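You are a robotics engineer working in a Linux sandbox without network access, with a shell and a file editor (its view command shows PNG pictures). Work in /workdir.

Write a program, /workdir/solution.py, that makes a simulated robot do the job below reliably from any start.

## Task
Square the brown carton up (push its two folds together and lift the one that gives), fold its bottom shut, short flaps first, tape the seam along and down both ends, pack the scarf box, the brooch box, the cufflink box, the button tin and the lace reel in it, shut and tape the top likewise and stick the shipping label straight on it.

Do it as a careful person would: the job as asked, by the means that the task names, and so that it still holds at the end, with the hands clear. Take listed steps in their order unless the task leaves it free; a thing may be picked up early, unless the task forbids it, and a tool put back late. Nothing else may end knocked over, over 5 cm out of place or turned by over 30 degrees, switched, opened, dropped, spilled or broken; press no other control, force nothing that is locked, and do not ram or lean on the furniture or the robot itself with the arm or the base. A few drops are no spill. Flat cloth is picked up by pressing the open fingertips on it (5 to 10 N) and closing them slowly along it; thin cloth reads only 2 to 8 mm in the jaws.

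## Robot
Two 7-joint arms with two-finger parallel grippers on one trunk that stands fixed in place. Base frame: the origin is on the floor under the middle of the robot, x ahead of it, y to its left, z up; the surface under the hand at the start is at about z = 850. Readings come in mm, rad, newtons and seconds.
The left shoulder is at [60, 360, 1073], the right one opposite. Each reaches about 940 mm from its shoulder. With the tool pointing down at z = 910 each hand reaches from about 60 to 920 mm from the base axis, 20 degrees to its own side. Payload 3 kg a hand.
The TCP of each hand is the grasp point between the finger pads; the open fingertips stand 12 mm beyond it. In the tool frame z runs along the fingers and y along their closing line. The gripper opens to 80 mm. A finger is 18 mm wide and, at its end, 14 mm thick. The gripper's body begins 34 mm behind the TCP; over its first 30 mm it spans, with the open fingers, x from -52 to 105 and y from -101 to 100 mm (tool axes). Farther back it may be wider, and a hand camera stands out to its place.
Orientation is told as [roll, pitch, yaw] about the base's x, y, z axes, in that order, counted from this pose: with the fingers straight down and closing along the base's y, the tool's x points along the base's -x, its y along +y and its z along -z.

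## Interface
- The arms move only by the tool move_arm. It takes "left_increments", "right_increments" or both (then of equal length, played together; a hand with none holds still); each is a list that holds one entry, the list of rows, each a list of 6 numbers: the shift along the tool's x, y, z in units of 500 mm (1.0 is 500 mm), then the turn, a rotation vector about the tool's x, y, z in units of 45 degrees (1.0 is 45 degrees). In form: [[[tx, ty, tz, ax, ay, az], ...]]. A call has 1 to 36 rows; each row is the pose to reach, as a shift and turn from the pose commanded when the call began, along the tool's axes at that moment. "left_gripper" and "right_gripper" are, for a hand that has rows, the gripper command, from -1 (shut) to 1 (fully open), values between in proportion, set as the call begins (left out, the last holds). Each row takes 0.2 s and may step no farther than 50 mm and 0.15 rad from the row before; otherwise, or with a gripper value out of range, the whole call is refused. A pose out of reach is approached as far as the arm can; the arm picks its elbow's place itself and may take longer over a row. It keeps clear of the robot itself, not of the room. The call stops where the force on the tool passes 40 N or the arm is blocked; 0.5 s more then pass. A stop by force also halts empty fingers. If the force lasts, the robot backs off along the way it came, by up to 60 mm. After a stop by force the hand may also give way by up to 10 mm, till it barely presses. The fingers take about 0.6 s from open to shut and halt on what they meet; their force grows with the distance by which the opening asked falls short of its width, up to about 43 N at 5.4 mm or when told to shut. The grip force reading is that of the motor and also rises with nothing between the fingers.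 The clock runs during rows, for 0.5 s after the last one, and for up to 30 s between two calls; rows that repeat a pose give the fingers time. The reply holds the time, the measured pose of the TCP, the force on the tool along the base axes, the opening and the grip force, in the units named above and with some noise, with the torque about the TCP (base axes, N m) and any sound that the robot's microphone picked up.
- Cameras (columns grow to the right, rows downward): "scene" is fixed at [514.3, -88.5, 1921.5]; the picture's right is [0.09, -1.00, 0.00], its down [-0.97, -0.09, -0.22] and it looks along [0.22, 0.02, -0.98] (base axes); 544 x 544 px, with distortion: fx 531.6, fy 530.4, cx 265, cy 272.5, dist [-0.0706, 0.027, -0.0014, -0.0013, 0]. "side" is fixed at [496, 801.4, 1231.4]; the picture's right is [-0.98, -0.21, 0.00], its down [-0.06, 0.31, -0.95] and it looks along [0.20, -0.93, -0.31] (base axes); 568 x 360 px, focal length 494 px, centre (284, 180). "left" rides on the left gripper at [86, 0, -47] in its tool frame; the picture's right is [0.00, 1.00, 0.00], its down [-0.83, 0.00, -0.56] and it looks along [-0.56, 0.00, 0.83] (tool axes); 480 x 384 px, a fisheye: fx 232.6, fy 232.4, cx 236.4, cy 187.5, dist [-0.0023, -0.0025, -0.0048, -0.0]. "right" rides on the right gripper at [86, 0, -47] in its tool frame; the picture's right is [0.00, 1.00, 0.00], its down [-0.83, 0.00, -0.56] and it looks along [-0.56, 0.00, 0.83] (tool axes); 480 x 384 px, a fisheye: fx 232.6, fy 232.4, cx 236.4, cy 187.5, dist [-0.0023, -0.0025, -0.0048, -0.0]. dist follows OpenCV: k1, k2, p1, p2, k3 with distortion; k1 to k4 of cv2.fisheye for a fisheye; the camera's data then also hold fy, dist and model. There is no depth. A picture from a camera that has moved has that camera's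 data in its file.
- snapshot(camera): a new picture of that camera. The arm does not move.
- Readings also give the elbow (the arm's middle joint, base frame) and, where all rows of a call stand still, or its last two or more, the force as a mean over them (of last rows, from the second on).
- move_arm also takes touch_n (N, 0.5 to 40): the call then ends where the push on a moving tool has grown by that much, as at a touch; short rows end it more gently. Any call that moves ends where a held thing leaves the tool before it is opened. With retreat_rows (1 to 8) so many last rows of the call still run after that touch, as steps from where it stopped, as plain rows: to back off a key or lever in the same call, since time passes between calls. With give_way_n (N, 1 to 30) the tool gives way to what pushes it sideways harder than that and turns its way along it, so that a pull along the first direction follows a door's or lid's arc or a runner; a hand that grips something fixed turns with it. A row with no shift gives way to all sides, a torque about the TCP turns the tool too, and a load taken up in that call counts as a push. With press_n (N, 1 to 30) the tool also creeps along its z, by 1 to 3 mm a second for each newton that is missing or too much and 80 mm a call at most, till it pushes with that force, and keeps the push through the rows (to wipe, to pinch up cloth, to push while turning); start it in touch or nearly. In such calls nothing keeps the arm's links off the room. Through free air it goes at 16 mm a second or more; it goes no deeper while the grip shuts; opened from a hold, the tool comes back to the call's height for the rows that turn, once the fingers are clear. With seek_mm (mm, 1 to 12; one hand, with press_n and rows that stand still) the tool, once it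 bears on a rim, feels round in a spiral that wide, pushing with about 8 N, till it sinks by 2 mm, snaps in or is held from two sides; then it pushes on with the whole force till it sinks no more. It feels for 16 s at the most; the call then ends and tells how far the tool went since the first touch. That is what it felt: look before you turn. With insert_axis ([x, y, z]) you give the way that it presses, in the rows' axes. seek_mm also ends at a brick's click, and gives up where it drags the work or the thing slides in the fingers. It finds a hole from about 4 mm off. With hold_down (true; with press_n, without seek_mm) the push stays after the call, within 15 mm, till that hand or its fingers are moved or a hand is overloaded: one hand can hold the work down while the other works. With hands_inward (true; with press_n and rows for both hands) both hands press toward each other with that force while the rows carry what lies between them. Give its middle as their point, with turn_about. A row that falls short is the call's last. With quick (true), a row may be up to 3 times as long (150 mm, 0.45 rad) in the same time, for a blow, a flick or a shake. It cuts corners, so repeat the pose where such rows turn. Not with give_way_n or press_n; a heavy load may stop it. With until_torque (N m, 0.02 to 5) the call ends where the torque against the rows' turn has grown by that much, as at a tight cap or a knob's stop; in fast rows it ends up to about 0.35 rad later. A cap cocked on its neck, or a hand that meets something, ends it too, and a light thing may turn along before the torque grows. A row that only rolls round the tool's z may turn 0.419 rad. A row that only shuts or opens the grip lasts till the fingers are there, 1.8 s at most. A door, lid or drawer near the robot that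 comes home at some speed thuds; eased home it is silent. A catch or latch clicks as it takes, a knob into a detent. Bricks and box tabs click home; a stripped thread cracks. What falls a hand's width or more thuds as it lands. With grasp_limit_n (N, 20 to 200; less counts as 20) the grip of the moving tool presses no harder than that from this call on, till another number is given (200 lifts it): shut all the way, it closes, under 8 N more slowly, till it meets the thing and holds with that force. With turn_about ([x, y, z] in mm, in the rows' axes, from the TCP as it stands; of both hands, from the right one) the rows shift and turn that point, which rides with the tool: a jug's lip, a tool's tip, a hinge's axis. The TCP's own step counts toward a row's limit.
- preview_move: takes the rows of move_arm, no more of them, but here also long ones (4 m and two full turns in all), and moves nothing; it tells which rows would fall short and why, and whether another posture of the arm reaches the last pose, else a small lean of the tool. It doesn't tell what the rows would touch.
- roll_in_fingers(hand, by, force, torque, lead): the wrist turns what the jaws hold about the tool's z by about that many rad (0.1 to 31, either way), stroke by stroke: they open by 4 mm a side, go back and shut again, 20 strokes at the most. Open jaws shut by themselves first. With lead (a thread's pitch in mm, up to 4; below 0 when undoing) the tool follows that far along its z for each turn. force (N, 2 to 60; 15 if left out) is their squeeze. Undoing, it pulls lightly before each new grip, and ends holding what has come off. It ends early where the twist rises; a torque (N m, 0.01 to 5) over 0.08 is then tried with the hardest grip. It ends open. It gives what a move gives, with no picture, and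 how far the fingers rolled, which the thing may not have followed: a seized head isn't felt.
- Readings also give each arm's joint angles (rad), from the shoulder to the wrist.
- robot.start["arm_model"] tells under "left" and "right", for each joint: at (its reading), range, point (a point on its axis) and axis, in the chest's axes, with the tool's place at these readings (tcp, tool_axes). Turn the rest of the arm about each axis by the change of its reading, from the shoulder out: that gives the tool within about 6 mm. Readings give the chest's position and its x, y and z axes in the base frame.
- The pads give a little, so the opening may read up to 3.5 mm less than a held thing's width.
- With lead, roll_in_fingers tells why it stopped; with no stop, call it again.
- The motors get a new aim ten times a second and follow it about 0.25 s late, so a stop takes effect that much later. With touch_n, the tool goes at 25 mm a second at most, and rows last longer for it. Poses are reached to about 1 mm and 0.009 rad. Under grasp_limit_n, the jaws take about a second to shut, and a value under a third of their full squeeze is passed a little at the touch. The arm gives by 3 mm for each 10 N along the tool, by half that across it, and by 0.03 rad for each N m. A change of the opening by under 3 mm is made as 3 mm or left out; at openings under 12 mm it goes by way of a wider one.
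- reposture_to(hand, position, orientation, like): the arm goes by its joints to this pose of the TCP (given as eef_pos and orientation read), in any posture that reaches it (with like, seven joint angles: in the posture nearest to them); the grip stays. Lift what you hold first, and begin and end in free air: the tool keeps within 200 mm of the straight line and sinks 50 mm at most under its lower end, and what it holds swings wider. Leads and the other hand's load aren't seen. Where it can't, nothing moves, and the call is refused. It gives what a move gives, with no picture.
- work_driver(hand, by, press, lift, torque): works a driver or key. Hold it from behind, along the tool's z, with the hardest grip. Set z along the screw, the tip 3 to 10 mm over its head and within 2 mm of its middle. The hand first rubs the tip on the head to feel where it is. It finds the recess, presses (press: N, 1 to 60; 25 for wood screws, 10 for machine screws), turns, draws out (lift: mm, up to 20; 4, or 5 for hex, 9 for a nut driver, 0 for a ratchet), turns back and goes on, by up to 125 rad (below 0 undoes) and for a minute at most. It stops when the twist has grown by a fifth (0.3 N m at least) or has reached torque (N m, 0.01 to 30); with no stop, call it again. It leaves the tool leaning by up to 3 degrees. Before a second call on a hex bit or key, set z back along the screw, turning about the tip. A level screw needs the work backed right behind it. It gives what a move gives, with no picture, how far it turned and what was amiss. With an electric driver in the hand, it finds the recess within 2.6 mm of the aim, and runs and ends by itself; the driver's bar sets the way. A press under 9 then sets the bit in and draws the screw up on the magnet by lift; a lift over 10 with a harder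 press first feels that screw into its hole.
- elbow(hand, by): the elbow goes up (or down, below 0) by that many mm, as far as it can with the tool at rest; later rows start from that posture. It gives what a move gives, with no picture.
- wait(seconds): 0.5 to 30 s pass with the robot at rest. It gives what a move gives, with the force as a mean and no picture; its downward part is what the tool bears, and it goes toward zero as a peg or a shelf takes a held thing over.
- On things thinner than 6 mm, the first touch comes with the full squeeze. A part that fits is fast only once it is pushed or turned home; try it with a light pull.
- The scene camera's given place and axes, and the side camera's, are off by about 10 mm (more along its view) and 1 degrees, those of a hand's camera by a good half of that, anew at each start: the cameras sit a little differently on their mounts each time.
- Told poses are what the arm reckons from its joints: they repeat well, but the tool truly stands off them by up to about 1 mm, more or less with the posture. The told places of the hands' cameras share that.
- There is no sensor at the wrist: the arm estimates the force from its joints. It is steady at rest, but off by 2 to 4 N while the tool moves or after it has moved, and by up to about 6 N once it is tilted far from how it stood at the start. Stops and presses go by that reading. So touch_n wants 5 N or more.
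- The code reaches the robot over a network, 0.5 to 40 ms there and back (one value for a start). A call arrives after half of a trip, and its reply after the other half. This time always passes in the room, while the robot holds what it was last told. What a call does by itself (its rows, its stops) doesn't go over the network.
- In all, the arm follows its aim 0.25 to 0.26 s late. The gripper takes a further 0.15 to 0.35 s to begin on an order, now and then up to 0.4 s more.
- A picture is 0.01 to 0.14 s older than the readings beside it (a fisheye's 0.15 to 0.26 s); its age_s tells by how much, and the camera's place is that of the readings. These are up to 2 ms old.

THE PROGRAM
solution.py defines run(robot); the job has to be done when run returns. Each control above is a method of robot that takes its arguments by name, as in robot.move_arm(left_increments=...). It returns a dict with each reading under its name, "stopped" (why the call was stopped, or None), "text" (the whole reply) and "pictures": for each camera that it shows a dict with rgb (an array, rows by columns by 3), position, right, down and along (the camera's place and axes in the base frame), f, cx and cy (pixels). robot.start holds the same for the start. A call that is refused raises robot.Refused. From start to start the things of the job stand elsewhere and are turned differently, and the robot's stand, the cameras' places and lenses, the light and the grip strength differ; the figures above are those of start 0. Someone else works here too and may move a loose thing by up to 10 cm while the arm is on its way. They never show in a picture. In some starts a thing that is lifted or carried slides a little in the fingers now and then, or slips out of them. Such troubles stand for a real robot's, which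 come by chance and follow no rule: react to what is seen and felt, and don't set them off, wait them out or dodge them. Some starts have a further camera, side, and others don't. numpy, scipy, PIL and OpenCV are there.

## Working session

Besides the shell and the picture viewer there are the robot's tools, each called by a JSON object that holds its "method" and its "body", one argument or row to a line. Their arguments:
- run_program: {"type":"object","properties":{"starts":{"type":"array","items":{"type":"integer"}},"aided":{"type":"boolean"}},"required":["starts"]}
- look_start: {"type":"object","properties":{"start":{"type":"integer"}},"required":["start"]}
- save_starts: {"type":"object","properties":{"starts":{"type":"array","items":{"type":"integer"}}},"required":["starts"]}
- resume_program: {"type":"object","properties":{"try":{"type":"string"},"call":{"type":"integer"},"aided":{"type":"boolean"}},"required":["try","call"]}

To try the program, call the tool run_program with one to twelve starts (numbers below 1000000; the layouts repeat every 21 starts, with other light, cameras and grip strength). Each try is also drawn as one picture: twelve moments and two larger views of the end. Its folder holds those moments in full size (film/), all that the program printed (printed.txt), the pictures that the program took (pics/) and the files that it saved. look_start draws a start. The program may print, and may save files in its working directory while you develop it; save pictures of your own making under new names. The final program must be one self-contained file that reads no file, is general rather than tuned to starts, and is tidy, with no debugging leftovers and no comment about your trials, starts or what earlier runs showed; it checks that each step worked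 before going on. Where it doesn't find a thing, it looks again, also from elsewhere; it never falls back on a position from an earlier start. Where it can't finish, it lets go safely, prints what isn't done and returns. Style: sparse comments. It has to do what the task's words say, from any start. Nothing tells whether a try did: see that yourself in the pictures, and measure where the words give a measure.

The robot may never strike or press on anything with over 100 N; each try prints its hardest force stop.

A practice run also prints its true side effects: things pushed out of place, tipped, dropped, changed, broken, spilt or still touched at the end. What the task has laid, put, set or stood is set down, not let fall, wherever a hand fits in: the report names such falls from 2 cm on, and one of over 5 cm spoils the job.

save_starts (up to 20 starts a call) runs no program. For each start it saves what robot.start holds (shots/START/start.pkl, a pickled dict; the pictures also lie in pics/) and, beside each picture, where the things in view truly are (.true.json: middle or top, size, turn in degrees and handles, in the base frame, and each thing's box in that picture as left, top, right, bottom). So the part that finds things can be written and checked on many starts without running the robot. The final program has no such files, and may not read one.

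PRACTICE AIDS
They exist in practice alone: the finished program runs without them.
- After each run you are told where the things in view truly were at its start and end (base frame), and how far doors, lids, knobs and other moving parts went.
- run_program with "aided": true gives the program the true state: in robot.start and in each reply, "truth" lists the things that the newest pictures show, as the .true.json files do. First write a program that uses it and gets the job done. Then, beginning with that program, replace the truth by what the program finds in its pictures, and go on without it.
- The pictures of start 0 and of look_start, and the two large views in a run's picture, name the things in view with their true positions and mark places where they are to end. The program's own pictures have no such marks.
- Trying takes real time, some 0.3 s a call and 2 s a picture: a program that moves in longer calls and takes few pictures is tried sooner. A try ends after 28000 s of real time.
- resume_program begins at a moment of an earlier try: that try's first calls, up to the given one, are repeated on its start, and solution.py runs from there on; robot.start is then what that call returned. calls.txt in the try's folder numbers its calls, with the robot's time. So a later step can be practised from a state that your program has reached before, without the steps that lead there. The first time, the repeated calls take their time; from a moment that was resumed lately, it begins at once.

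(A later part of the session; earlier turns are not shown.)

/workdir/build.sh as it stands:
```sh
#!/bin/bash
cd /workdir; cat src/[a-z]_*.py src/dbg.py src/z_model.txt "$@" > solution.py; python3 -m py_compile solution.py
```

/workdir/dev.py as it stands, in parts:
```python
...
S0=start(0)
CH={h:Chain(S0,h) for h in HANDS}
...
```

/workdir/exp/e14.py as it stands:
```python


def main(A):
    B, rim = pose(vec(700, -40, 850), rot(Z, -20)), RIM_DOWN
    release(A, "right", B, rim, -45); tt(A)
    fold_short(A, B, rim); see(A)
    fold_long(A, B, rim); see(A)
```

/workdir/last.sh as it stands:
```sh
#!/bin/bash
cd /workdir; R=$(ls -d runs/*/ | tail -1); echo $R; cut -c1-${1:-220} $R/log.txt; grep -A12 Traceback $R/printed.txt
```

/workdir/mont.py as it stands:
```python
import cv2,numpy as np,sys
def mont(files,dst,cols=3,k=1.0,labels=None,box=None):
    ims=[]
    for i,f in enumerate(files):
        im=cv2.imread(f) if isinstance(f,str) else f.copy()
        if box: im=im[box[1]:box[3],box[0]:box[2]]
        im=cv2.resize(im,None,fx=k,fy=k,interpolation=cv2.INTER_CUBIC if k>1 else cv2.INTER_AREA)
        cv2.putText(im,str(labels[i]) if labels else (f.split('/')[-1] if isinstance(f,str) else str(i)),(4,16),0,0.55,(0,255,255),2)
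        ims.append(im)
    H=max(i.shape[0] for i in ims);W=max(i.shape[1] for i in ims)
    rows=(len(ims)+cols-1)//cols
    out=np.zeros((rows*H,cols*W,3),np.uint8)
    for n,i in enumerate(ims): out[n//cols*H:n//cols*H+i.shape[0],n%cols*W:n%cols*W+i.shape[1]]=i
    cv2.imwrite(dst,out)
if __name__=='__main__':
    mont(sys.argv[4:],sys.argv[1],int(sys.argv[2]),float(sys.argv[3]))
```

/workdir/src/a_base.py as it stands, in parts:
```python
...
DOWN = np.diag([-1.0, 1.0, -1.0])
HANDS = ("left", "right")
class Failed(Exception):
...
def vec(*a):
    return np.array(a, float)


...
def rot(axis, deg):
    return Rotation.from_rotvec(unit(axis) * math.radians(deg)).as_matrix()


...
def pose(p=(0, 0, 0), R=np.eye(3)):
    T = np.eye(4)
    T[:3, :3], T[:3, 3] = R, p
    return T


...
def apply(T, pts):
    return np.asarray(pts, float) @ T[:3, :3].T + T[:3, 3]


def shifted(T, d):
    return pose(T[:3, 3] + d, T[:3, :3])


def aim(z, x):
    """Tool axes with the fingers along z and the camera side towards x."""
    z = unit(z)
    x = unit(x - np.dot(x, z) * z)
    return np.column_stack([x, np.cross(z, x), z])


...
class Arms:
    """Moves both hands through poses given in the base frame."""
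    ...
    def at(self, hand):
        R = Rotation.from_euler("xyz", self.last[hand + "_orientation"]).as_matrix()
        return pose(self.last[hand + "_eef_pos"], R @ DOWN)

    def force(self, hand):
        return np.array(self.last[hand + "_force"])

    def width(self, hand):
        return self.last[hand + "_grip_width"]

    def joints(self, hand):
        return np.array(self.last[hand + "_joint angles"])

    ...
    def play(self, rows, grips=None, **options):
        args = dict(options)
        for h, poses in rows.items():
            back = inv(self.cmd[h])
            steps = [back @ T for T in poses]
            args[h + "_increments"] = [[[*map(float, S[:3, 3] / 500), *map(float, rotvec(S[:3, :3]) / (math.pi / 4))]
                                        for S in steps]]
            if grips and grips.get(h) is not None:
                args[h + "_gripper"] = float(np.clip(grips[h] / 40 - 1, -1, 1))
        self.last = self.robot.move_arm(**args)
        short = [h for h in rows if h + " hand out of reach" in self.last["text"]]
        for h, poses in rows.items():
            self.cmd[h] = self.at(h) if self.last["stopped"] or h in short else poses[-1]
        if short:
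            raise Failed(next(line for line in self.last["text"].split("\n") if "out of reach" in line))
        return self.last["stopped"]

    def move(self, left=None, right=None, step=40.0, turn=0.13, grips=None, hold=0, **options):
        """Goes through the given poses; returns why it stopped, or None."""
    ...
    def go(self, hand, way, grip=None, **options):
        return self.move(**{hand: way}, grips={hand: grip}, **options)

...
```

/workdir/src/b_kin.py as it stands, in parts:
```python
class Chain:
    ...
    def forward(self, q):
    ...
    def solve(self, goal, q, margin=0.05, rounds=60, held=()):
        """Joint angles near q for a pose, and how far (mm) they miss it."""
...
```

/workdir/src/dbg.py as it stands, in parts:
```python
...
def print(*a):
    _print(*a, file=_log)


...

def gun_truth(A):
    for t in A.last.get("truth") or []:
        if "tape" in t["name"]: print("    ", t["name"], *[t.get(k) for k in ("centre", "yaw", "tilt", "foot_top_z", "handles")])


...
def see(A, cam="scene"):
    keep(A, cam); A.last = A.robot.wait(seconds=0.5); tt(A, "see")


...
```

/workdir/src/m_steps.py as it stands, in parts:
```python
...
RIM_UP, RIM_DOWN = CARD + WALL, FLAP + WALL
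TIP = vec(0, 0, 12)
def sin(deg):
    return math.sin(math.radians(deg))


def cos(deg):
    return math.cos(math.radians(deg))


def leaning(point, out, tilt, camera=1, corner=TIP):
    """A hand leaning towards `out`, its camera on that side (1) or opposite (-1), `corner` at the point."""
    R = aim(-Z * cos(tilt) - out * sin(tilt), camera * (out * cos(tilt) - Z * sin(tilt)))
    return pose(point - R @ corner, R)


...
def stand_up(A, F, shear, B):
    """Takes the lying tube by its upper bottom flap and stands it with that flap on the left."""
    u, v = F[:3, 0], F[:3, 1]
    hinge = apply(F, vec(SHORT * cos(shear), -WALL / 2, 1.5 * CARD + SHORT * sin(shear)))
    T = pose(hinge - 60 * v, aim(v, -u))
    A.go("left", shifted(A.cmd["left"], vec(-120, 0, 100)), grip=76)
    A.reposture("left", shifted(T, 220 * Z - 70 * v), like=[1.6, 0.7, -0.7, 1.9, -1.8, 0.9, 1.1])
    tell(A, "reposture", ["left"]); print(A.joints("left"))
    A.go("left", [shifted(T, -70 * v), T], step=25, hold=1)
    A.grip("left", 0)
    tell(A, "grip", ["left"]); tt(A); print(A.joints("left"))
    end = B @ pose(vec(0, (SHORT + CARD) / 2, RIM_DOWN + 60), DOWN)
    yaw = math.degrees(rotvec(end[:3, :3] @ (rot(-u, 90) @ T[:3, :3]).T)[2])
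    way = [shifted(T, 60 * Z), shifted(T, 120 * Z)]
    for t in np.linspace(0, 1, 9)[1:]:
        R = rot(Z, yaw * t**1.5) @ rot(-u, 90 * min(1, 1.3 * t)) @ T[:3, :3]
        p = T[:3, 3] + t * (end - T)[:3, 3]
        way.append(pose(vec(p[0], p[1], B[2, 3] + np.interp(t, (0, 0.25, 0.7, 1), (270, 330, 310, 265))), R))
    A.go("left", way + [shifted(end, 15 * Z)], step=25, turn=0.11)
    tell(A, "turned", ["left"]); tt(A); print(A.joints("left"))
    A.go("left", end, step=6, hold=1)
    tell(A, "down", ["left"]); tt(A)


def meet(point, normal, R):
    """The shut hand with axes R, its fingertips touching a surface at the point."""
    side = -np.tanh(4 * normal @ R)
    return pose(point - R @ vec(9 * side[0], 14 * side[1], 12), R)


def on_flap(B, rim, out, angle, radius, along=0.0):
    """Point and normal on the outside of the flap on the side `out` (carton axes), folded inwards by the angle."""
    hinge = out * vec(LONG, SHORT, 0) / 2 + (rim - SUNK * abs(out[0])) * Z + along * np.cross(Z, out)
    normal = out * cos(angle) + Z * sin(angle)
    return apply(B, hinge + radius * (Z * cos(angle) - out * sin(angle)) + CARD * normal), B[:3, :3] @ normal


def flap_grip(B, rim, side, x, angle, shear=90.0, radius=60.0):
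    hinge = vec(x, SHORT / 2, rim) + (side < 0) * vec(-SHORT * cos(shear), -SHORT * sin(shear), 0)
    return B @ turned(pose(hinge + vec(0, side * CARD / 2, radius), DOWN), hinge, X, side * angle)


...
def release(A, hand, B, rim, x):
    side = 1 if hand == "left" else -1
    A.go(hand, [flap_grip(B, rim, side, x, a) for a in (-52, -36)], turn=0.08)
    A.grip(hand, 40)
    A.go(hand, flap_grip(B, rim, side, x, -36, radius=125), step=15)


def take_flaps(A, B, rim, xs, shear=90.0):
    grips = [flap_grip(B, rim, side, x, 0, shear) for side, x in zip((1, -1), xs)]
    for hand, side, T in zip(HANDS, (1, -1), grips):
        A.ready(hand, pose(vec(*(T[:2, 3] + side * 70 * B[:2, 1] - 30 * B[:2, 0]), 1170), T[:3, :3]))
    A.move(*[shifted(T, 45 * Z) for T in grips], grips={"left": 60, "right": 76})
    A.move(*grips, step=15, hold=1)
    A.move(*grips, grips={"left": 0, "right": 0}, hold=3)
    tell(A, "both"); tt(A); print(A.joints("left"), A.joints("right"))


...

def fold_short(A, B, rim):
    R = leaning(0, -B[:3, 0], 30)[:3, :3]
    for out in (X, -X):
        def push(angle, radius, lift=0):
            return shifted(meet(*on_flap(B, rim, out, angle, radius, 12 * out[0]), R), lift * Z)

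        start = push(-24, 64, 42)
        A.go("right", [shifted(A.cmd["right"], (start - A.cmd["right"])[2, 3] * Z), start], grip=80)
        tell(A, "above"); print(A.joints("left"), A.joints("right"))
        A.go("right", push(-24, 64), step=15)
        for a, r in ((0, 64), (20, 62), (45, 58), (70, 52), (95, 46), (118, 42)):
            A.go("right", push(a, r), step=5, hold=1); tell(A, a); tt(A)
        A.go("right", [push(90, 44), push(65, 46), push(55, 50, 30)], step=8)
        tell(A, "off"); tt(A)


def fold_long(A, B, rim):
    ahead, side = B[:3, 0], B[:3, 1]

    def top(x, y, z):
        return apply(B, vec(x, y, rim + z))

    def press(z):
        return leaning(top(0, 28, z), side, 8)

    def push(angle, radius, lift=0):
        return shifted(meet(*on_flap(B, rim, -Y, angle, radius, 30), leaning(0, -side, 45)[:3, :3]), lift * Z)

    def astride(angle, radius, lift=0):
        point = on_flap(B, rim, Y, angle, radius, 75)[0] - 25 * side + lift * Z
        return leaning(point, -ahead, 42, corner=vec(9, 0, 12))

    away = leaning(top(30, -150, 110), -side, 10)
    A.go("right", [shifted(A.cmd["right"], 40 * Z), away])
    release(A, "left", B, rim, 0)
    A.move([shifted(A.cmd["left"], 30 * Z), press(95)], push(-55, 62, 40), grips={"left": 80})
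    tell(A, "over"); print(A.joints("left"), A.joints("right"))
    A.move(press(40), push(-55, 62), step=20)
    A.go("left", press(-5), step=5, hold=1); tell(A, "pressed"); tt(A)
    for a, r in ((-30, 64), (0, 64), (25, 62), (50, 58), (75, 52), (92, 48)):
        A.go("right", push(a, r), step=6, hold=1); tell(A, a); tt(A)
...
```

```bash
cd /workdir && cat > dry.py <<'EOF'
"""exec after dev.py: a kinematics-only robot."""
import traceback
class Fake:
    class Refused(Exception): pass
    def __init__(s, q=None):
        s.q = {h: np.array(S0[h+"_joint angles"]) if not q else np.array(q[i], float) for i, h in enumerate(HANDS)}
        s.T = {h: CH[h].forward(s.q[h])[0] for h in HANDS}
        s.w = {h: 80.0 for h in HANDS}; s.clock = 0; s.calls = 0
        s.start = dict(S0); s.start.update(s.reply())
    def reply(s):
        r = {"clock": s.clock, "stopped": None, "text": ""}
        for h in HANDS:
            r[h+"_eef_pos"] = s.T[h][:3,3].tolist(); r[h+"_orientation"] = Rotation.from_matrix(s.T[h][:3,:3] @ DOWN).as_euler("xyz").tolist()
            r[h+"_force"] = [0,0,0]; r[h+"_torque"] = [0,0,0]; r[h+"_grip_width"] = s.w[h]; r[h+"_joint angles"] = s.q[h].tolist()
        return r
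    def where(s):
        return [f"{f.name}:{f.line[:60]}" for f in traceback.extract_stack() if f.filename.endswith('.py') and 'a_base' not in f.filename and 'dry' not in f.filename][-1]
    def move_arm(s, **k):
        s.calls += 1
        for h in HANDS:
            if h+"_increments" not in k: continue
            T0 = s.T[h]; worst = 0; q4 = 9; lim = (9, 0)
            rows = k[h+"_increments"][0]
            for r in rows:
                s.T[h] = T0 @ pose(np.array(r[:3])*500, Rotation.from_rotvec(np.array(r[3:])*math.pi/4).as_matrix())
                s.q[h], e = CH[h].solve(s.T[h], s.q[h], margin=0.02); worst = max(worst, e); q4 = min(q4, s.q[h][3])
                m = np.minimum(s.q[h]-CH[h].low, CH[h].high-s.q[h]); m[3] = 9; lim = min(lim, (m.min(), m.argmin()+1))
            if h+"_gripper" in k: s.w[h] = max(3.4, 40*(k[h+"_gripper"]+1))
            if worst > 2 or q4 < 0.62 or lim[0] < 0.06: print(f"  !! {h} miss {worst:.0f} q4 {q4:.2f} j{lim[1]} {lim[0]:.2f}", s.T[h][:3,3].round(), s.q[h].round(1), s.where())
        s.clock += 0.2*len(rows)+0.5
        return s.reply()
    def reposture_to(s, hand, position, orientation, like=None):
        s.T[hand] = pose(position, Rotation.from_euler("xyz", orientation).as_matrix() @ DOWN)
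        s.q[hand], e = CH[hand].solve(s.T[hand], like if like is not None else s.q[hand], rounds=200)
        if e > 2: print("  !! reposture", hand, round(e), s.where())
        s.clock += 3
        return s.reply()
    def wait(s, seconds): s.clock += seconds; return s.reply()
def tell(*a, **k): pass
tt = see = keep = gun_truth = tell
def say(*a): pass
EOF
python3 - <<'EOF'
s=open('/workdir/src/m_steps.py').read()
s=s.replace('print(A.joints("left"), A.joints("right"))','say(A)').replace('print(A.joints("left"))','say(A)')
i=s.index('def meet');j=s.index('def on_flap')
s=s[:i]+s[j:]
s=s.replace('''def flap_grip''','''def pushing(B, rim, out, angle, radius, R, along=0.0):
    """Fingertips with axes R rolling on a flap without slip; the tool's x lies across the crease."""
    corner = -9 * np.sign(on_flap(B, rim, out, angle, 0)[1] @ R[:, 0])
    radius -= corner * np.sign(R[:, 0] @ B[:3, :3] @ out)
    return pose(on_flap(B, rim, out, angle, radius, along)[0] - R @ vec(corner, 0, 12), R)


def flap_grip''')
i=s.index('def fold_short')
s=s[:i]+'''def fold_short(A, B, rim):
    R = leaning(0, -B[:3, 0], 30)[:3, :3]
    for out, radius, first in ((X, 36, -40), (-X, 51, -20)):
        def push(angle, lift=0):
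            return shifted(pushing(B, rim, out, angle, radius, R, 4 * out[0]), lift * Z + 2 * B[:3, 0] * out[0] * sin(max(angle, 0)))

        start = push(first, B[2, 3] + rim + 100 - push(first)[2, 3])
        A.go("right", [shifted(A.cmd["right"], (start - A.cmd["right"])[2, 3] * Z), start], grip=80)
        tell(A, "above"); say(A)
        A.go("right", push(first), step=15)
        for a in (0, 25, 50, 70, 85, 100, 116):
            A.go("right", push(a), step=5, hold=1); tell(A, a); tt(A)
        A.go("right", [push(90), push(65), push(50, 20)], step=8)
        tell(A, "off"); tt(A)


def fold_long(A, B, rim):
    ahead, side = B[:3, 0], B[:3, 1]

    def top(x, y, z):
        return apply(B, vec(x, y, rim + z))

    def press(z):
        return leaning(top(0, 28, z), side, 8)

    def push(angle, lift=0):
        return shifted(pushing(B, rim, -Y, angle, 55, leaning(0, -side, 45)[:3, :3], 30), lift * Z)

    def astride(angle, lift=0):
        point = on_flap(B, rim, Y, angle, 52, 75)[0] - 23 * side + lift * Z
        return leaning(point, -ahead, 42, corner=vec(9, 0, 12))

    away = leaning(top(0, -170, 100), -side, 10)
    A.go("right", [shifted(A.cmd["right"], 40 * Z), away])
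    release(A, "left", B, rim, 0)
    A.move([leaning(top(-30, 110, 90), side, 20), press(85)], push(-55, 40), grips={"left": 80})
    tell(A, "over"); say(A)
    A.move(press(40), push(-55), step=20)
    A.go("left", press(-5), step=5, hold=1); tell(A, "pressed"); tt(A)
    for a in (-30, 0, 25, 50, 75, 92):
        A.go("right", push(a), step=6, hold=1); tell(A, a); tt(A)
    see(A, "side")
    A.go("left", [press(15), press(85)], step=20); tell(A, "out"); tt(A)
    A.go("left", astride(-50, 60), grip=46)
    A.go("left", astride(-50), step=15); tell(A, "astride"); tt(A)
    for a in (-25, 0, 25, 50, 75, 93):
        A.go("left", astride(a), step=6, hold=1); tell(A, a); tt(A)
    A.go("right", [push(92, 20), shifted(push(92, 110), -100 * side)], step=20); tell(A, "held"); tt(A)
'''
s=s.replace("A.go(hand, flap_grip(B, rim, side, x, -36, radius=125), step=15)","A.go(hand, flap_grip(B, rim, side, x - 25, -36, radius=105), step=15)")
open('/workdir/src/m_steps.py','w').write(s)
d=open('/workdir/src/dbg.py').read()
d=d.replace('def gun_truth','def say(A):\n    print(A.joints("left"), A.joints("right"))\n\n\ndef gun_truth')
open('/workdir/src/dbg.py','w').write(d)
EOF
cat > t1.py <<'EOF'
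exec(open('dev.py').read()); exec(open('dry.py').read())
for c in ((700,-40),(655,-60),(615,-40)):
  for rim in (RIM_DOWN,RIM_UP):
    print(c,rim)
    B=pose(vec(*c,850),rot(Z,-20)); A=Arms(Fake())
    take_flaps(A,B,rim,(0,-45))
    A.move(*zip(*[[flap_grip(B, rim, side, x, a) for side, x in ((1,0),(-1,-45))] for a in (-30,-45,-58,-68)]))
    release(A,"right",B,rim,-45); fold_short(A,B,rim); fold_long(A,B,rim)
EOF
python3 t1.py
```

```text
(700, -40) 176.4
(700, -40) 104.9
(655, -60) 176.4
(655, -60) 104.9
(615, -40) 176.4
(615, -40) 104.9
```

```bash
cd /workdir && ./build.sh exp/e14.py
```

```text
(no output)
```

{"method": "resume_program", "body": {
  "try": "026_start2",
  "call": 40,
  "aided": true
}}

```text
start 2: the program ran to its end; ended at 180 s after 52 calls; force stops 3, the hardest at 46 N; side effects: pc carton left bottom is still touched; picture: runs/032_start2/film.png
truly, at the start (base frame, mm): brown carton middle [715.0, -15.0, 852.0], turned -95.0 degrees; scarf box middle [686.0, 278.0, 872.0], turned 83.0 degrees; brown carton inside top [671.0, -11.0, 928.0], turned -95.0 degrees; brooch box middle [765.0, 220.0, 871.0], turned 83.0 degrees; cufflink box middle [776.0, 315.0, 873.0], turned 83.0 degrees; button tin middle [847.0, 210.0, 873.0], turned 83.0 degrees; lace reel middle [859.0, 305.0, 873.0], turned 83.0 degrees; shipping label middle [984.0, -318.0, 925.0], turned -89.0 degrees; brown carton back bottom flap middle [615.0, -157.0, 861.0], turned to 0.0 degrees (shut 90.0, open 0.0); brown carton right bottom flap middle [616.0, -192.0, 854.0], turned to -0.0 degrees (shut 90.0, open 0.0); brown carton back wall middle [703.0, -164.0, 861.0], turned to 178.0 degrees (shut 90.0, open 0.0); brown carton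 right wall middle [701.0, -199.0, 854.0], turned to 2.0 degrees (shut 90.0, open 0.0); brown carton front bottom flap middle [627.0, -8.0, 852.0], turned to 0.0 degrees (shut 90.0, open 0.0); brown carton left bottom flap middle [633.0, 27.0, 858.0], turned to 0.0 degrees (shut 90.0, open 0.0); brown carton back top flap middle [792.0, -171.0, 861.0], turned to 0.0 degrees (shut 90.0, open 0.0); brown carton left wall middle [718.0, 20.0, 858.0], turned to 2.0 degrees (shut 90.0, open 0.0)
truly, at the end (base frame, mm): brown carton middle [689.0, -44.0, 976.0], turned -3.0 degrees; scarf box middle [686.0, 278.0, 872.0], turned 83.0 degrees; brown carton inside top [694.0, 33.0, 1021.0], turned -3.0 degrees; brooch box middle [765.0, 220.0, 871.0], turned 83.0 degrees; cufflink box middle [776.0, 315.0, 873.0], turned 83.0 degrees; button tin middle [847.0, 210.0, 873.0], turned 83.0 degrees; lace reel middle [859.0, 305.0, 873.0], turned 83.0 degrees; shipping label middle [984.0, -318.0, 925.0], turned -89.0 degrees; brown carton left bottom flap middle [637.0, 20.0, 1047.0], turned to 51.4 degrees (shut 90.0, open 0.0); brown carton front bottom flap middle [689.0, -60.0, 1062.0], turned to -24.8 degrees (shut 90.0, open 0.0); brown carton left wall middle [610.0, 33.0, 976.0], turned to 67.5 degrees (shut 90.0, open 0.0); brown carton back bottom flap middle [755.0, 117.0, 1059.0], turned to -33.9 degrees (shut 90.0, open 0.0); brown carton left top flap middle [610.0, 33.0, 892.0], turned to 0.0 degrees (shut 90.0, open 0.0); brown carton back wall middle [754.0, 96.0, 976.0], turned to 112.5 degrees (shut 90.0, open 0.0); brown carton right bottom flap middle [816.0, 28.0, 1056.0], turned to 30.4 degrees (shut 90.0, open 0.0); brown carton front top flap middle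 [690.0, -43.0, 888.0], turned to 1.2 degrees (shut 90.0, open 0.0)
truly, parts that move: brown carton back bottom flap turns from 90 (shut) to 0 (open) degrees: 0 at the start, -67.9 to 0 on the way, -33.9 at the end; brown carton right bottom flap turns from 90 (shut) to 0 (open) degrees: -0 at the start, -0 to 64 on the way, 30.4 at the end; brown carton back wall turns from 90 (shut) to 0 (open) degrees: 178 at the start, 90.6 to 178 on the way, 112.5 at the end; brown carton right wall turns from 90 (shut) to 0 (open) degrees: 2 at the start, 2 to 89.4 on the way, 63.5 at the end; brown carton front bottom flap turns from 90 (shut) to 0 (open) degrees: 0 at the start, -68.3 to 0 on the way, -24.8 at the end; brown carton left bottom flap turns from 90 (shut) to 0 (open) degrees: 0 at the start, -0.7 to 66 on the way, 51.4 at the end; brown carton back top flap turns from 90 (shut) to 0 (open) degrees: 0 at the start, -3.6 to 10.7 on the way, 1.8 at the end; brown carton left wall turns from 90 (shut) to 0 (open) degrees: 2 at the start, 2 to 89.4 on the way, 67.5 at the end
```

```bash
cd /workdir && ./last.sh
```

```text
runs/032_start2/
       wall=83 b[L0 R-0 F-34 B-67] t[- - - B-2] at [691.4 -36.5 978.1] yaw -19.9 v[  -1   -2 -100]
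[above] t=102.6 | l [ 747   85 1049] e0.6/0.00 F[ 3.6 -1.3  4.7] w3.4 | r [ 836  -85 1126] e0.6/0.00 F[-0.6 -0.7  0.1] w80.0
[-0.4  1.   0.9  1.2  0.5  1.4 -0.2] [ 0.4  0.7  0.   1.  -0.4  1.1  0.9]
[0] t=106.0 | l [ 746   85 1049] e0.4/0.00 F[ 0.9 -0.4  5.4] w3.4 | r [ 810  -75 1080] e2.3/0.00 F[ 3.1 -1.3 -0.6] w80.0
       wall=76 b[L0 R12 F-34 B-67] t[- R-0 - B-1] at [682.4 -32.  978.4] yaw -20.0 v[  -1   -2 -100]
[25] t=107.5 | l [ 746   84 1049] e1.0/0.01 F[ 0.2 -1.4  5.3] w3.4 | r [ 793  -69 1077] e2.4/0.01 F[ 5.3 -0.5 -0.1] w80.0
       wall=76 b[L0 R25 F-34 B-67] t[- R-0 - B-1] at [681.4 -32.1 978.4] yaw -20.2 v[  -1   -2 -100]
[50] t=109.0 | l [ 745   83 1049] e2.1/0.01 F[-1.6 -2.3  5.1] w3.4 | r [ 778  -64 1069] e1.0/0.01 F[ 6.5 -0.9  4.1] w80.0
       wall=75 b[L0 R37 F-34 B-67] t[- R-0 - B-1] at [678.8 -32.  977.9] yaw -20.7 v[  -1   -2 -100]
[70] t=110.6 | l [ 745   84 1049] e1.6/0.01 F[ 0.2 -2.1  4.1] w3.4 | r [ 770  -59 1057] e2.3/0.01 F[ 2.4 -2.1  5.9] w80.0
       wall=72 b[L0 R58 F-34 B-67] t[- R-0 - B-1] at [675.  -28.2 978.3] yaw -20.7 v[  -1   -2 -100]
[85] t=111.9 | l [ 746   85 1049] e1.1/0.01 F[-0.1 -0.8  4.7] w3.4 | r [ 768  -61 1052] e7.7/0.03 F[ 5.6 -4.3 14.9] w79.6
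       wall=69 b[L0 R63 F-34 B-67] t[- R-0 - B1] at [673.  -24.2 977.4] yaw -20.7 v[  -1   -1 -100]
[100] t=113.4 | l [ 746   86 1050] e1.7/0.01 F[-1.5  2.   6.1] w3.4 | r [ 769  -61 1049] e16.8/0.05 F[ 7.4 -6.5 26. ] w79.4
       wall=69 b[L0 R64 F-34 B-68] t[- R-0 - B3] at [673.9 -23.2 976.4] yaw -20.8 v[   0    0 -100]
[116] t=114.7 | l [ 746   86 1050] e1.9/0.01 F[-1.   2.5  5.5] w3.4 | r [ 773  -64 1046] e25.8/0.07 F[ 9.3 -8.1 37.3] w79.4
       wall=70 b[L0 R64 F-38 B-68] t[- R-0 - B4] at [674.1 -23.1 976.4] yaw -20.7 v[   0    0 -100]
[off] t=117.2 | l [ 746   84 1049] e0.6/0.01 F[ 1.1 -1.3  6. ] w3.4 | r [ 777  -63 1086] e2.6/0.00 F[-1.3 -0.8 -1. ] w80.0
       wall=67 b[L0 R35 F-34 B-66] t[- R-0 - B-2] at [671.5 -24.1 978.6] yaw -20.9 v[  -1   -3 -100]
[above] t=119.3 | l [ 746   84 1049] e0.3/0.01 F[ 1.6 -0.8  6.2] w3.4 | r [ 562   15 1124] e2.2/0.00 F[ 0.3 -0.2 -0.2] w80.0
[-0.4  1.   0.9  1.2  0.5  1.4 -0.2] [ 0.7  0.1  0.1  1.9 -0.6  1.   1.4]
[0] t=122.1 | l [ 748   85 1049] e1.4/0.00 F[ 5.  -2.7  6.2] w3.4 | r [ 580    9 1087] e2.8/0.02 F[-5.9  2.4  0. ] w80.0
       wall=67 b[L12 R35 F-34 B-65] t[- - - B-2] at [673.  -24.7 979.8] yaw -20.4 v[  -2   -4 -100]
[25] t=124.0 | l [ 748   86 1049] e2.5/0.01 F[ 7.7 -2.2  5.1] w3.4 | r [ 603    0 1083] e3.1/0.02 F[-7.6  0.3  1.3] w80.0
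       wall=67 b[L34 R35 F-33 B-64] t[- - - B-4] at [674.  -24.7 981.3] yaw -20.1 v[  -2   -7 -100]
[50] t=125.9 | l [ 749   86 1049] e2.5/0.00 F[ 7.9 -2.9  5.2] w3.4 | r [ 624   -8 1070] e1.2/0.01 F[-4.4 -1.4  3.3] w80.0
       wall=68 b[L56 R35 F-34 B-64] t[- - - B-4] at [675.4 -26.1 981.6] yaw -20.3 v[  -3   -7 -100]
[70] t=127.4 | l [ 749   88 1050] e4.6/0.01 F[11.  -0.1  5.8] w3.4 | r [ 630   -9 1063] e9.2/0.05 F[-12.4  -2.   14.9] w80.0
       wall=70 b[L62 R35 F-36 B-64] t[- - - B0] at [678.1 -24.9 980.6] yaw -20.4 v[  -2   -6 -100]
[85] t=128.7 | l [ 750   89 1050] e6.1/0.01 F[14.3  1.   5.7] w3.4 | r [ 632   -8 1059] e15.8/0.08 F[-15.3  -2.   23.9] w80.0
       wall=71 b[L64 R35 F-37 B-65] t[- - - B5] at [680.  -23.1 978.6] yaw -20.5 v[  -1   -3 -100]
[100] t=130.0 | l [ 751   88 1050] e6.0/0.02 F[21.2 -1.9  5.4] w3.4 | r [ 633   -6 1054] e22.1/0.10 F[-12.4  -1.8  32.4] w80.0
       wall=73 b[L66 R35 F-38 B-66] t[- - - B11] at [680.4 -21.6 976.1] yaw -22.0 v[   0   -1 -100]
[116] t=131.1 STOP=row 3 (right hand): the force on the tool passed its limit  | l [ 753   89 1049] e7.8/0.02 F[ 5.4 -4.5  2.2] w3.4 | r [ 635   -5 1056] e0.0/0.00 F[-1.6 -0.2  5.2] w80.0
       wall=72 b[L65 R35 F-42 B-65] t[- - - B7] at [680.4 -21.9 978.5] yaw -22.3 v[  -1   -3 -100]
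[off] t=133.8 | l [ 752   88 1049] e6.6/0.02 F[ 3.8 -2.8  2.6] w3.4 | r [ 625   -8 1086] e3.9/0.02 F[-0.6  1.3 -1.2] w80.0
       wall=70 b[L48 R35 F-34 B-61] t[- - - B-0] at [678.1 -24.3 983.3] yaw -21.1 v[  -4   -9 -100]
      see wall=70 b[L48 R35 F-34 B-61] t[- - - B-0] at [678.  -24.5 983.4] yaw -21.2 v[ -4 -10 -99]
[over] t=147.3 | l [ 713   -9 1122] e4.5/0.02 F[ 0.  -1.  -0.8] w80.0 | r [ 677 -187 1101] e2.6/0.02 F[-2.3  1.9 -2.3] w80.0
[ 0.1  0.8  0.8  0.9 -0.4  1.5 -1.3] [ 0.2  0.1 -0.   2.   0.9  0.9 -1.6]
[pressed] t=151.0 STOP=row 10 (left hand): the force on the tool passed its limit  | l [ 716   -9 1055] e0.0/0.00 F[ 0.9  0.1 -0.5] w80.0 | r [ 677 -187 1061] e2.7/0.02 F[-2.5  2.9 -1.8] w80.0
       wall=82 b[L37 R32 F-33 B-34] t[- - - B1] at [700.7 -27.8 976.3] yaw -20.0 v[   0    0 -100]
[-30] t=152.7 | l [ 715   -9 1056] e1.3/0.00 F[ 0.1 -0.4 -0.5] w76.4 | r [ 683 -168 1081] e3.2/0.02 F[-1.6  2.3 -2.3] w80.0
       wall=82 b[L36 R32 F-33 B-34] t[- - - B1] at [700.7 -27.8 976.3] yaw -20.0 v[   0    0 -100]
[0] t=154.6 | l [ 715   -9 1057] e1.6/0.00 F[0.1 0.5 0.7] w76.2 | r [ 694 -138 1090] e3.2/0.02 F[-2.8  0.4 -3.1] w80.0
       wall=79 b[L36 R30 F-24 B-34] t[- - - B1] at [699.6 -21.1 979.3] yaw -19.9 v[  -1   -4 -100]
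[25] t=156.3 | l [ 716   -9 1058] e2.7/0.01 F[0.8 1.1 2.1] w76.2 | r [ 703 -113 1085] e4.0/0.02 F[-3.6 -1.2 -1.9] w80.0
       wall=79 b[L38 R29 F-9 B-34] t[- - - B2] at [702.7 -13.4 981.1] yaw -20.4 v[  -2   -6 -100]
[50] t=158.1 | l [ 715  -10 1056] e1.5/0.00 F[ 0.2 -1.9 -0.2] w76.4 | r [ 711  -92 1071] e3.4/0.02 F[-2.   2.5 -1.8] w80.0
       wall=79 b[L36 R29 F-20 B-34] t[- - F0 -] at [720.9  17.6 976.9] yaw -19.6 v[   0   -1 -100]
[75] t=159.6 | l [ 715  -10 1056] e1.4/0.00 F[ 0.7 -1.9 -0.1] w76.4 | r [ 715  -82 1054] e3.4/0.02 F[-1.6  2.2 -2.2] w80.0
       wall=78 b[L36 R29 F-20 B-34] t[- - F-0 -] at [723.4  21.5 976.5] yaw -20.3 v[   0    0 -100]
[92] t=160.9 | l [ 715  -10 1056] e1.4/0.00 F[ 0.7 -2.   0. ] w76.4 | r [ 716  -81 1040] e4.1/0.02 F[-1.5  2.5 -1.3] w80.0
       wall=78 b[L36 R29 F-20 B-34] t[- - F-0 -] at [723.4  21.5 976.3] yaw -20.3 v[   0    0 -100]
      see wall=78 b[L36 R29 F-20 B-34] t[- - F-0 -] at [723.4  21.5 976.3] yaw -20.3 v[   0    0 -100]
[out] t=163.6 | l [ 710  -12 1124] e0.9/0.00 F[ 1.2 -0.4  0.4] w76.4 | r [ 716  -81 1040] e4.0/0.02 F[-1.5  2.6 -1.2] w80.0
       wall=78 b[L36 R30 F-20 B-34] t[- - F0 -] at [724.1  21.2 976.3] yaw -20.7 v[   0    0 -100]
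[astride] t=168.0 | l [ 659   74 1073] e1.7/0.01 F[ 0.6 -1.1  1.7] w46.2 | r [ 716  -80 1040] e4.0/0.02 F[-1.5  3.3 -2.5] w80.0
       wall=78 b[L47 R30 F-20 B-34] t[- - F0 -] at [724.   21.3 976.3] yaw -20.6 v[   0    0 -100]
[-25] t=169.5 | l [ 654   58 1088] e1.6/0.01 F[ 0.6 -0.9 -0.2] w46.4 | r [ 716  -81 1040] e3.9/0.02 F[-1.   3.3 -2.4] w80.0
       wall=73 b[L38 R30 F-20 B-34] t[- - F0 -] at [730.2  16.4 976.3] yaw -19.8 v[   0    0 -100]
[0] t=171.0 | l [ 647   38 1095] e1.4/0.01 F[1.  0.5 0. ] w46.4 | r [ 716  -81 1040] e3.9/0.02 F[-1.1  2.8 -2.1] w80.0
       wall=72 b[L37 R30 F-20 B-34] t[- - F0 -] at [730.6  15.5 976.3] yaw -19.3 v[   0    0 -100]
[25] t=172.5 | l [ 639   18 1091] e1.3/0.01 F[ 1.5 -0.4  0.3] w46.4 | r [ 716  -81 1040] e3.9/0.02 F[-1.1  2.7 -2.1] w80.0
       wall=70 b[L41 R30 F-20 B-34] t[- - F0 -] at [731.5  14.1 976.3] yaw -17.6 v[   0    0 -100]
[50] t=174.0 | l [ 632   -1 1079] e2.1/0.01 F[ 0.  -0.2  4. ] w46.2 | r [ 716  -80 1040] e4.0/0.02 F[-1.3  3.5 -3.4] w80.0
       wall=67 b[L49 R30 F-23 B-34] t[- - F0 -] at [727.1  22.8 979.3] yaw -10.1 v[   1    4 -100]
[75] t=175.6 | l [ 630   -9 1073] e15.3/0.04 F[ 3.3  8.6 29.3] w44.3 | r [ 716  -85 1038] e7.8/0.03 F[-5.7 -4.  -6.3] w80.0
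       wall=62 b[L52 R30 F-31 B-34] t[- - F1 -] at [731.8  18.9 979.3] yaw -9.8 v[   1    4 -100]
[93] t=176.5 STOP=row 3 (left hand): the force on the tool passed its limit a | l [ 630  -11 1073] e0.0/0.00 F[ 0.1 -0.1  4.9] w46.2 | r [ 716  -86 1038] e8.6/0.04 F[-1.2  1.7 -1.3] w80.0
       wall=64 b[L52 R30 F-29 B-34] t[- - F1 -] at [730.3  17.6 980.2] yaw -9.2 v[   1    6 -100]
[held] t=178.7 | l [ 630  -10 1072] e1.2/0.01 F[ 0.  -0.1  2.7] w43.1 | r [ 681 -178 1147] e7.8/0.03 F[-0.9  2.9 -2.3] w80.0
       wall=68 b[L51 R30 F-25 B-34] t[L0 - F1 -] at [721.6  25.9 976.4] yaw -3.1 v[   0    0 -100]
      see wall=68 b[L51 R30 F-25 B-34] t[L0 - F1 -] at [721.6  25.9 976.4] yaw -3.1 v[   0    0 -100]
```

```bash
cd /workdir
python3 - <<'EOF'
s=open('/workdir/src/m_steps.py').read()
i=s.index('def pushing');j=s.index('def flap_grip')
s=s[:i]+'''def pushing(B, rim, out, angle, radius, R, along=0.0):
    """Fingertips with axes R rolling on a flap without slip; the jaws are shut if they close across the crease."""
    across = B[:3, :3] @ out @ R
    k = int(abs(across[1]) > abs(across[0]))
    corner = -(9, 14)[k] * np.sign(on_flap(B, rim, out, angle, 0)[1] @ R[:, k])
    point = on_flap(B, rim, out, angle, radius - corner * np.sign(across[k]), along)[0]
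    return pose(point - R @ (TIP + corner * np.eye(3)[k]), R)


'''+s[j:]
i=s.index('def fold_short');j=s.index('def fold_long')
s=s[:i]+'''def fold_short(A, B, rim):
    R = aim(B[:3, 0] * sin(22) - Z * cos(22), -B[:3, 1])
    A.go("left", flap_grip(B, rim, 1, 0, -42), turn=0.08)
    for out, radius, first in ((X, 52, -22), (-X, 54, -25)):
        def push(angle, lift=0):
            return shifted(pushing(B, rim, out, angle, radius, R, 12 * out[0]), lift * Z)

        start = push(first, B[2, 3] + rim + 105 - push(first)[2, 3])
        A.go("right", [shifted(A.cmd["right"], (start - A.cmd["right"])[2, 3] * Z), start], grip=0)
        tell(A, "above"); say(A)
        A.go("right", push(first), step=15)
        for a in (0, 25, 50, 70, 85, 100, 114):
            A.go("right", push(a), step=5, hold=1); tell(A, a); tt(A)
            if A.force("right")[2] > 14: raise Failed("jam")
        A.go("right", [push(90), push(65), push(50, 20)], step=8)
        tell(A, "off"); tt(A)


'''+s[j:]
s=s.replace('''    A.go(hand, [flap_grip(B, rim, side, x, a) for a in (-52, -36)], turn=0.08)
''','''    A.go(hand, [flap_grip(B, rim, side, x, a) for a in (-45, -36)], turn=0.08)
''')
s=s.replace('''A.move([leaning(top(-30, 110, 90), side, 20), press(85)], push(-55, 40), grips={"left": 80})''','''A.move([leaning(top(-30, 110, 90), side, 20), press(85)], push(-55, 40), grips={"left": 80, "right": 80})''')
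s=s.replace('''tell(A, "pressed"); tt(A)
''','''tell(A, "pressed"); tt(A)
    if A.last["stopped"] or A.force("left")[2] > 20: raise Failed("jam")
''')
open('/workdir/src/m_steps.py','w').write(s)
EOF
python3 t1.py; ./build.sh exp/e14.py
```

```text
(700, -40) 176.4
  !! right miss 4 q4 0.49 j2 0.73 [ 842.  -79. 1131.] [ 0.5  1.  -0.3  0.5 -0.   1.4 -0.9] fold_short:A.go("right", [shifted(A.cmd["right"], (start - A.cmd["right
  !! right miss 1 q4 0.49 j2 0.72 [ 842.  -79. 1099.] [ 0.5  0.9 -0.3  0.7 -0.   1.2 -0.8] fold_short:A.go("right", push(first), step=15)
(700, -40) 104.9
(655, -60) 176.4
(655, -60) 104.9
(615, -40) 176.4
(615, -40) 104.9
```

{"method": "resume_program", "body": {
  "try": "026_start2",
  "call": 40,
  "aided": true
}}

```text
start 2: the program ran to its end; ended at 107 s after 7 calls; force stops 0; side effects: pc carton back bottom is still touched; picture: runs/033_start2/film.png
truly, at the start (base frame, mm): brown carton middle [715.0, -15.0, 852.0], turned -95.0 degrees; scarf box middle [686.0, 278.0, 872.0], turned 83.0 degrees; brown carton inside top [671.0, -11.0, 928.0], turned -95.0 degrees; brooch box middle [765.0, 220.0, 871.0], turned 83.0 degrees; cufflink box middle [776.0, 315.0, 873.0], turned 83.0 degrees; button tin middle [847.0, 210.0, 873.0], turned 83.0 degrees; lace reel middle [859.0, 305.0, 873.0], turned 83.0 degrees; shipping label middle [984.0, -318.0, 925.0], turned -89.0 degrees; brown carton back bottom flap middle [615.0, -157.0, 861.0], turned to 0.0 degrees (shut 90.0, open 0.0); brown carton right bottom flap middle [616.0, -192.0, 854.0], turned to -0.0 degrees (shut 90.0, open 0.0); brown carton back wall middle [703.0, -164.0, 861.0], turned to 178.0 degrees (shut 90.0, open 0.0); brown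 carton right wall middle [701.0, -199.0, 854.0], turned to 2.0 degrees (shut 90.0, open 0.0); brown carton front bottom flap middle [627.0, -8.0, 852.0], turned to 0.0 degrees (shut 90.0, open 0.0); brown carton left bottom flap middle [633.0, 27.0, 858.0], turned to 0.0 degrees (shut 90.0, open 0.0); brown carton back top flap middle [792.0, -171.0, 861.0], turned to 0.0 degrees (shut 90.0, open 0.0); brown carton left wall middle [718.0, 20.0, 858.0], turned to 2.0 degrees (shut 90.0, open 0.0)
truly, at the end (base frame, mm): brown carton middle [654.0, -106.0, 976.0], turned -20.0 degrees; scarf box middle [686.0, 278.0, 872.0], turned 83.0 degrees; brown carton inside top [681.0, -34.0, 1021.0], turned -20.0 degrees; brooch box middle [765.0, 220.0, 871.0], turned 83.0 degrees; cufflink box middle [776.0, 315.0, 873.0], turned 83.0 degrees; button tin middle [847.0, 210.0, 873.0], turned 83.0 degrees; lace reel middle [859.0, 305.0, 873.0], turned 83.0 degrees; shipping label middle [984.0, -318.0, 925.0], turned -89.0 degrees; brown carton back bottom flap middle [732.0, 55.0, 1055.0], turned to -42.8 degrees (shut 90.0, open 0.0); brown carton right bottom flap middle [794.0, -76.0, 1061.0], turned to -0.0 degrees (shut 90.0, open 0.0); brown carton back wall middle [723.0, 31.0, 976.0], turned to 97.0 degrees (shut 90.0, open 0.0); brown carton right wall middle [794.0, -76.0, 976.0], turned to 83.0 degrees (shut 90.0, open 0.0); brown carton left bottom flap middle [584.0, 1.0, 1061.0], turned to 0.0 degrees (shut 90.0, open 0.0); brown carton back top flap middle [724.0, 32.0, 888.0], turned to -1.4 degrees (shut 90.0, open 0.0); brown carton left wall middle [584.0, 1.0, 976.0], turned to 83.0 degrees (shut 90.0, open 0.0); brown carton front bottom flap middle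 [647.0, -126.0, 1059.0], turned to -33.6 degrees (shut 90.0, open 0.0)
truly, parts that move: brown carton back bottom flap turns from 90 (shut) to 0 (open) degrees: 0 at the start, -67.9 to 0 on the way, -42.8 at the end; brown carton right bottom flap turns from 90 (shut) to 0 (open) degrees: -0 at the start, -0 to -0 on the way, -0 at the end; brown carton back wall turns from 90 (shut) to 0 (open) degrees: 178 at the start, 90.6 to 178 on the way, 97 at the end; brown carton right wall turns from 90 (shut) to 0 (open) degrees: 2 at the start, 2 to 89.4 on the way, 83 at the end; brown carton front bottom flap turns from 90 (shut) to 0 (open) degrees: 0 at the start, -68.3 to 0 on the way, -33.6 at the end; brown carton left bottom flap turns from 90 (shut) to 0 (open) degrees: 0 at the start, 0 to 0 on the way, 0 at the end; brown carton back top flap turns from 90 (shut) to 0 (open) degrees: 0 at the start, -1.9 to 0.6 on the way, -1.4 at the end; brown carton left wall turns from 90 (shut) to 0 (open) degrees: 2 at the start, 2 to 89.4 on the way, 83 at the end
```

```bash
cd /workdir && ./last.sh
```

```text
runs/033_start2/
       wall=83 b[L0 R-0 F-34 B-67] t[- - - B-2] at [691.4 -36.5 978.2] yaw -19.9 v[  -1   -2 -100]
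FAILED ['main:583', 'fold_short:414', 'go:140', 'move:134'] right hand out of reach, approached as far as the arm can: row 15 (row 15: the arm is stretched; short by 9.0 mm and 0.052 rad)
[fail] t=105.9 | l [ 739   69 1071] e1.2/0.00 F[ 1.6 -2.4  5.4] w3.4 | r [ 834  -80 1129] e0.0/0.00 F[-0.8 -0.3 -0.3] w0.0 // right hand out of reach, approached as far as the arm can: row 15 (row 15: the arm is stretche
[-0.2  0.8  0.7  1.2  0.3  1.3 -0.1] [ 0.4  1.   0.1  0.5 -0.3  1.4 -0.8]
      see wall=83 b[L0 R-0 F-34 B-43] t[- - - B-1] at [688.7 -37.5 976.3] yaw -19.9 v[   0    0 -100]
```

```bash
cd /workdir && sed -i 's/R = aim(B\[:3, 0\] \* sin(22) - Z \* cos(22), -B\[:3, 1\])/R = aim(B[:3, 0] * sin(28) - Z * cos(28), -B[:3, 1])/; s/((X, 52, -22), (-X, 54, -25))/((X, 52, -15), (-X, 54, -25))/; s/rim + 105 - push(first)/rim + 100 - push(first)/' src/m_steps.py && python3 t1.py; ./build.sh exp/e14.py
```

```text
(700, -40) 176.4
(700, -40) 104.9
(655, -60) 176.4
(655, -60) 104.9
(615, -40) 176.4
(615, -40) 104.9
```

{"method": "resume_program", "body": {
  "try": "026_start2",
  "call": 40,
  "aided": true
}}

```text
start 2: the program ran to its end; ended at 120 s after 14 calls; force stops 0; side effects: pc carton back bottom is still touched; pc carton right bottom is still touched; picture: runs/034_start2/film.png
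truly, at the start (base frame, mm): brown carton middle [715.0, -15.0, 852.0], turned -95.0 degrees; scarf box middle [686.0, 278.0, 872.0], turned 83.0 degrees; brown carton inside top [671.0, -11.0, 928.0], turned -95.0 degrees; brooch box middle [765.0, 220.0, 871.0], turned 83.0 degrees; cufflink box middle [776.0, 315.0, 873.0], turned 83.0 degrees; button tin middle [847.0, 210.0, 873.0], turned 83.0 degrees; lace reel middle [859.0, 305.0, 873.0], turned 83.0 degrees; shipping label middle [984.0, -318.0, 925.0], turned -89.0 degrees; brown carton back bottom flap middle [615.0, -157.0, 861.0], turned to 0.0 degrees (shut 90.0, open 0.0); brown carton right bottom flap middle [616.0, -192.0, 854.0], turned to -0.0 degrees (shut 90.0, open 0.0); brown carton back wall middle [703.0, -164.0, 861.0], turned to 178.0 degrees (shut 90.0, open 0.0); brown carton right wall middle [701.0, -199.0, 854.0], turned to 2.0 degrees (shut 90.0, open 0.0); brown carton front bottom flap middle [627.0, -8.0, 852.0], turned to 0.0 degrees (shut 90.0, open 0.0); brown carton left bottom flap middle [633.0, 27.0, 858.0], turned to 0.0 degrees (shut 90.0, open 0.0); brown carton back top flap middle [792.0, -171.0, 861.0], turned to 0.0 degrees (shut 90.0, open 0.0); brown carton left wall middle [718.0, 20.0, 858.0], turned to 2.0 degrees (shut 90.0, open 0.0)
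truly, at the end (base frame, mm): brown carton middle [644.0, -101.0, 976.0], turned -21.0 degrees; scarf box middle [686.0, 278.0, 872.0], turned 83.0 degrees; brown carton inside top [671.0, -29.0, 1021.0], turned -21.0 degrees; brooch box middle [765.0, 220.0, 871.0], turned 83.0 degrees; cufflink box middle [776.0, 315.0, 873.0], turned 83.0 degrees; button tin middle [847.0, 210.0, 873.0], turned 83.0 degrees; lace reel middle [859.0, 305.0, 873.0], turned 83.0 degrees; shipping label middle [984.0, -318.0, 925.0], turned -89.0 degrees; brown carton back bottom flap middle [731.0, 56.0, 1055.0], turned to -43.1 degrees (shut 90.0, open 0.0); brown carton right bottom flap middle [755.0, -56.0, 1033.0], turned to 75.7 degrees (shut 90.0, open 0.0); brown carton right wall middle [787.0, -75.0, 976.0], turned to 80.1 degrees (shut 90.0, open 0.0); brown carton back wall middle [722.0, 32.0, 976.0], turned to 99.9 degrees (shut 90.0, open 0.0); brown carton front bottom flap middle [636.0, -121.0, 1059.0], turned to -33.6 degrees (shut 90.0, open 0.0); brown carton right top flap middle [787.0, -75.0, 891.0], turned to -0.0 degrees (shut 90.0, open 0.0); brown carton left bottom flap middle [579.0, 6.0, 1061.0], turned to 0.0 degrees (shut 90.0, open 0.0); brown carton back top flap middle [722.0, 32.0, 888.0], turned to -0.2 degrees (shut 90.0, open 0.0)
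truly, parts that move: brown carton back bottom flap turns from 90 (shut) to 0 (open) degrees: 0 at the start, -67.9 to 0 on the way, -43.1 at the end; brown carton right bottom flap turns from 90 (shut) to 0 (open) degrees: -0 at the start, -0 to 75.7 on the way, 75.7 at the end; brown carton back wall turns from 90 (shut) to 0 (open) degrees: 178 at the start, 90.6 to 178 on the way, 99.9 at the end; brown carton right wall turns from 90 (shut) to 0 (open) degrees: 2 at the start, 2 to 89.4 on the way, 80.1 at the end; brown carton front bottom flap turns from 90 (shut) to 0 (open) degrees: 0 at the start, -68.3 to 0 on the way, -33.6 at the end; brown carton left bottom flap turns from 90 (shut) to 0 (open) degrees: 0 at the start, 0 to 0 on the way, 0 at the end; brown carton back top flap turns from 90 (shut) to 0 (open) degrees: 0 at the start, -1.9 to 0.6 on the way, -0.2 at the end; brown carton left wall turns from 90 (shut) to 0 (open) degrees: 2 at the start, 2 to 89.4 on the way, 78.5 at the end
```

```bash
cd /workdir && ./last.sh
```

```text
runs/034_start2/
       wall=83 b[L0 R-0 F-34 B-67] t[- - - B-2] at [691.4 -36.6 978.3] yaw -19.8 v[  -1   -2 -100]
[above] t=106.8 | l [ 740   69 1071] e1.2/0.00 F[ 2.8 -2.2  4.6] w3.4 | r [ 833  -74 1123] e3.9/0.00 F[-1.1  0.2  0.4] w0.0
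[-0.2  0.8  0.7  1.2  0.3  1.3 -0.1] [ 0.4  0.8  0.1  0.9 -0.5  1.1 -0.7]
[0] t=110.0 | l [ 740   69 1071] e1.2/0.00 F[ 2.6 -2.4  5.2] w3.4 | r [ 817  -69 1103] e2.5/0.00 F[ 1.5 -1.7 -0.4] w0.0
       wall=83 b[L0 R-0 F-34 B-43] t[- - - B-1] at [689.4 -37.4 976.3] yaw -19.8 v[   0    0 -100]
[25] t=111.9 | l [ 738   68 1070] e2.3/0.01 F[ 0.  -2.7  5.8] w3.4 | r [ 792  -59 1100] e1.8/0.00 F[4.  0.1 3.3] w0.0
       wall=78 b[L0 R15 F-34 B-43] t[- - - B-1] at [681.3 -34.9 976.3] yaw -20.7 v[   0    0 -100]
[50] t=113.8 | l [ 738   68 1070] e2.5/0.01 F[-0.3 -3.1  5.5] w3.4 | r [ 769  -51 1085] e1.6/0.01 F[3.8 1.  3.2] w0.0
       wall=79 b[L0 R39 F-34 B-43] t[- R-0 - B-1] at [681.2 -35.4 976.4] yaw -20.6 v[   0    0 -100]
[70] t=115.5 | l [ 738   68 1070] e2.6/0.01 F[-0.1 -3.4  5.5] w3.4 | r [ 756  -46 1066] e1.8/0.00 F[2.5 2.4 4.9] w0.0
       wall=79 b[L0 R63 F-34 B-43] t[- R-0 - B-1] at [681.  -35.5 976.4] yaw -20.6 v[   0    0 -100]
[85] t=117.0 | l [ 738   68 1070] e2.4/0.01 F[ 0.5 -3.3  4.9] w3.4 | r [ 753  -44 1055] e6.8/0.01 F[ 2.6  0.3 12.8] w0.0
       wall=79 b[L0 R74 F-34 B-43] t[- R-0 - B-1] at [681.4 -35.5 976.4] yaw -20.7 v[   0    0 -100]
[100] t=118.5 | l [ 738   69 1070] e1.7/0.01 F[ 2.9 -2.   4.4] w3.4 | r [ 752  -43 1052] e20.7/0.02 F[ 1.9 -2.1 32.3] w0.0
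       wall=80 b[L0 R75 F-34 B-43] t[- R-0 - B-0] at [682.5 -35.  976.4] yaw -20.8 v[   0    0 -100]
FAILED ['main:583'] jam
[fail] t=118.5 | l [ 738   69 1070] e1.7/0.01 F[ 2.9 -2.   4.4] w3.4 | r [ 752  -43 1052] e20.7/0.02 F[ 1.9 -2.1 32.3] w0.0
[-0.2  0.8  0.7  1.2  0.2  1.3 -0.1] [ 0.4  0.5  0.1  1.5 -0.6  0.8 -0.4]
      see wall=80 b[L0 R76 F-34 B-43] t[- R-0 - B-0] at [682.8 -34.5 976.4] yaw -20.9 v[   0    0 -100]
```

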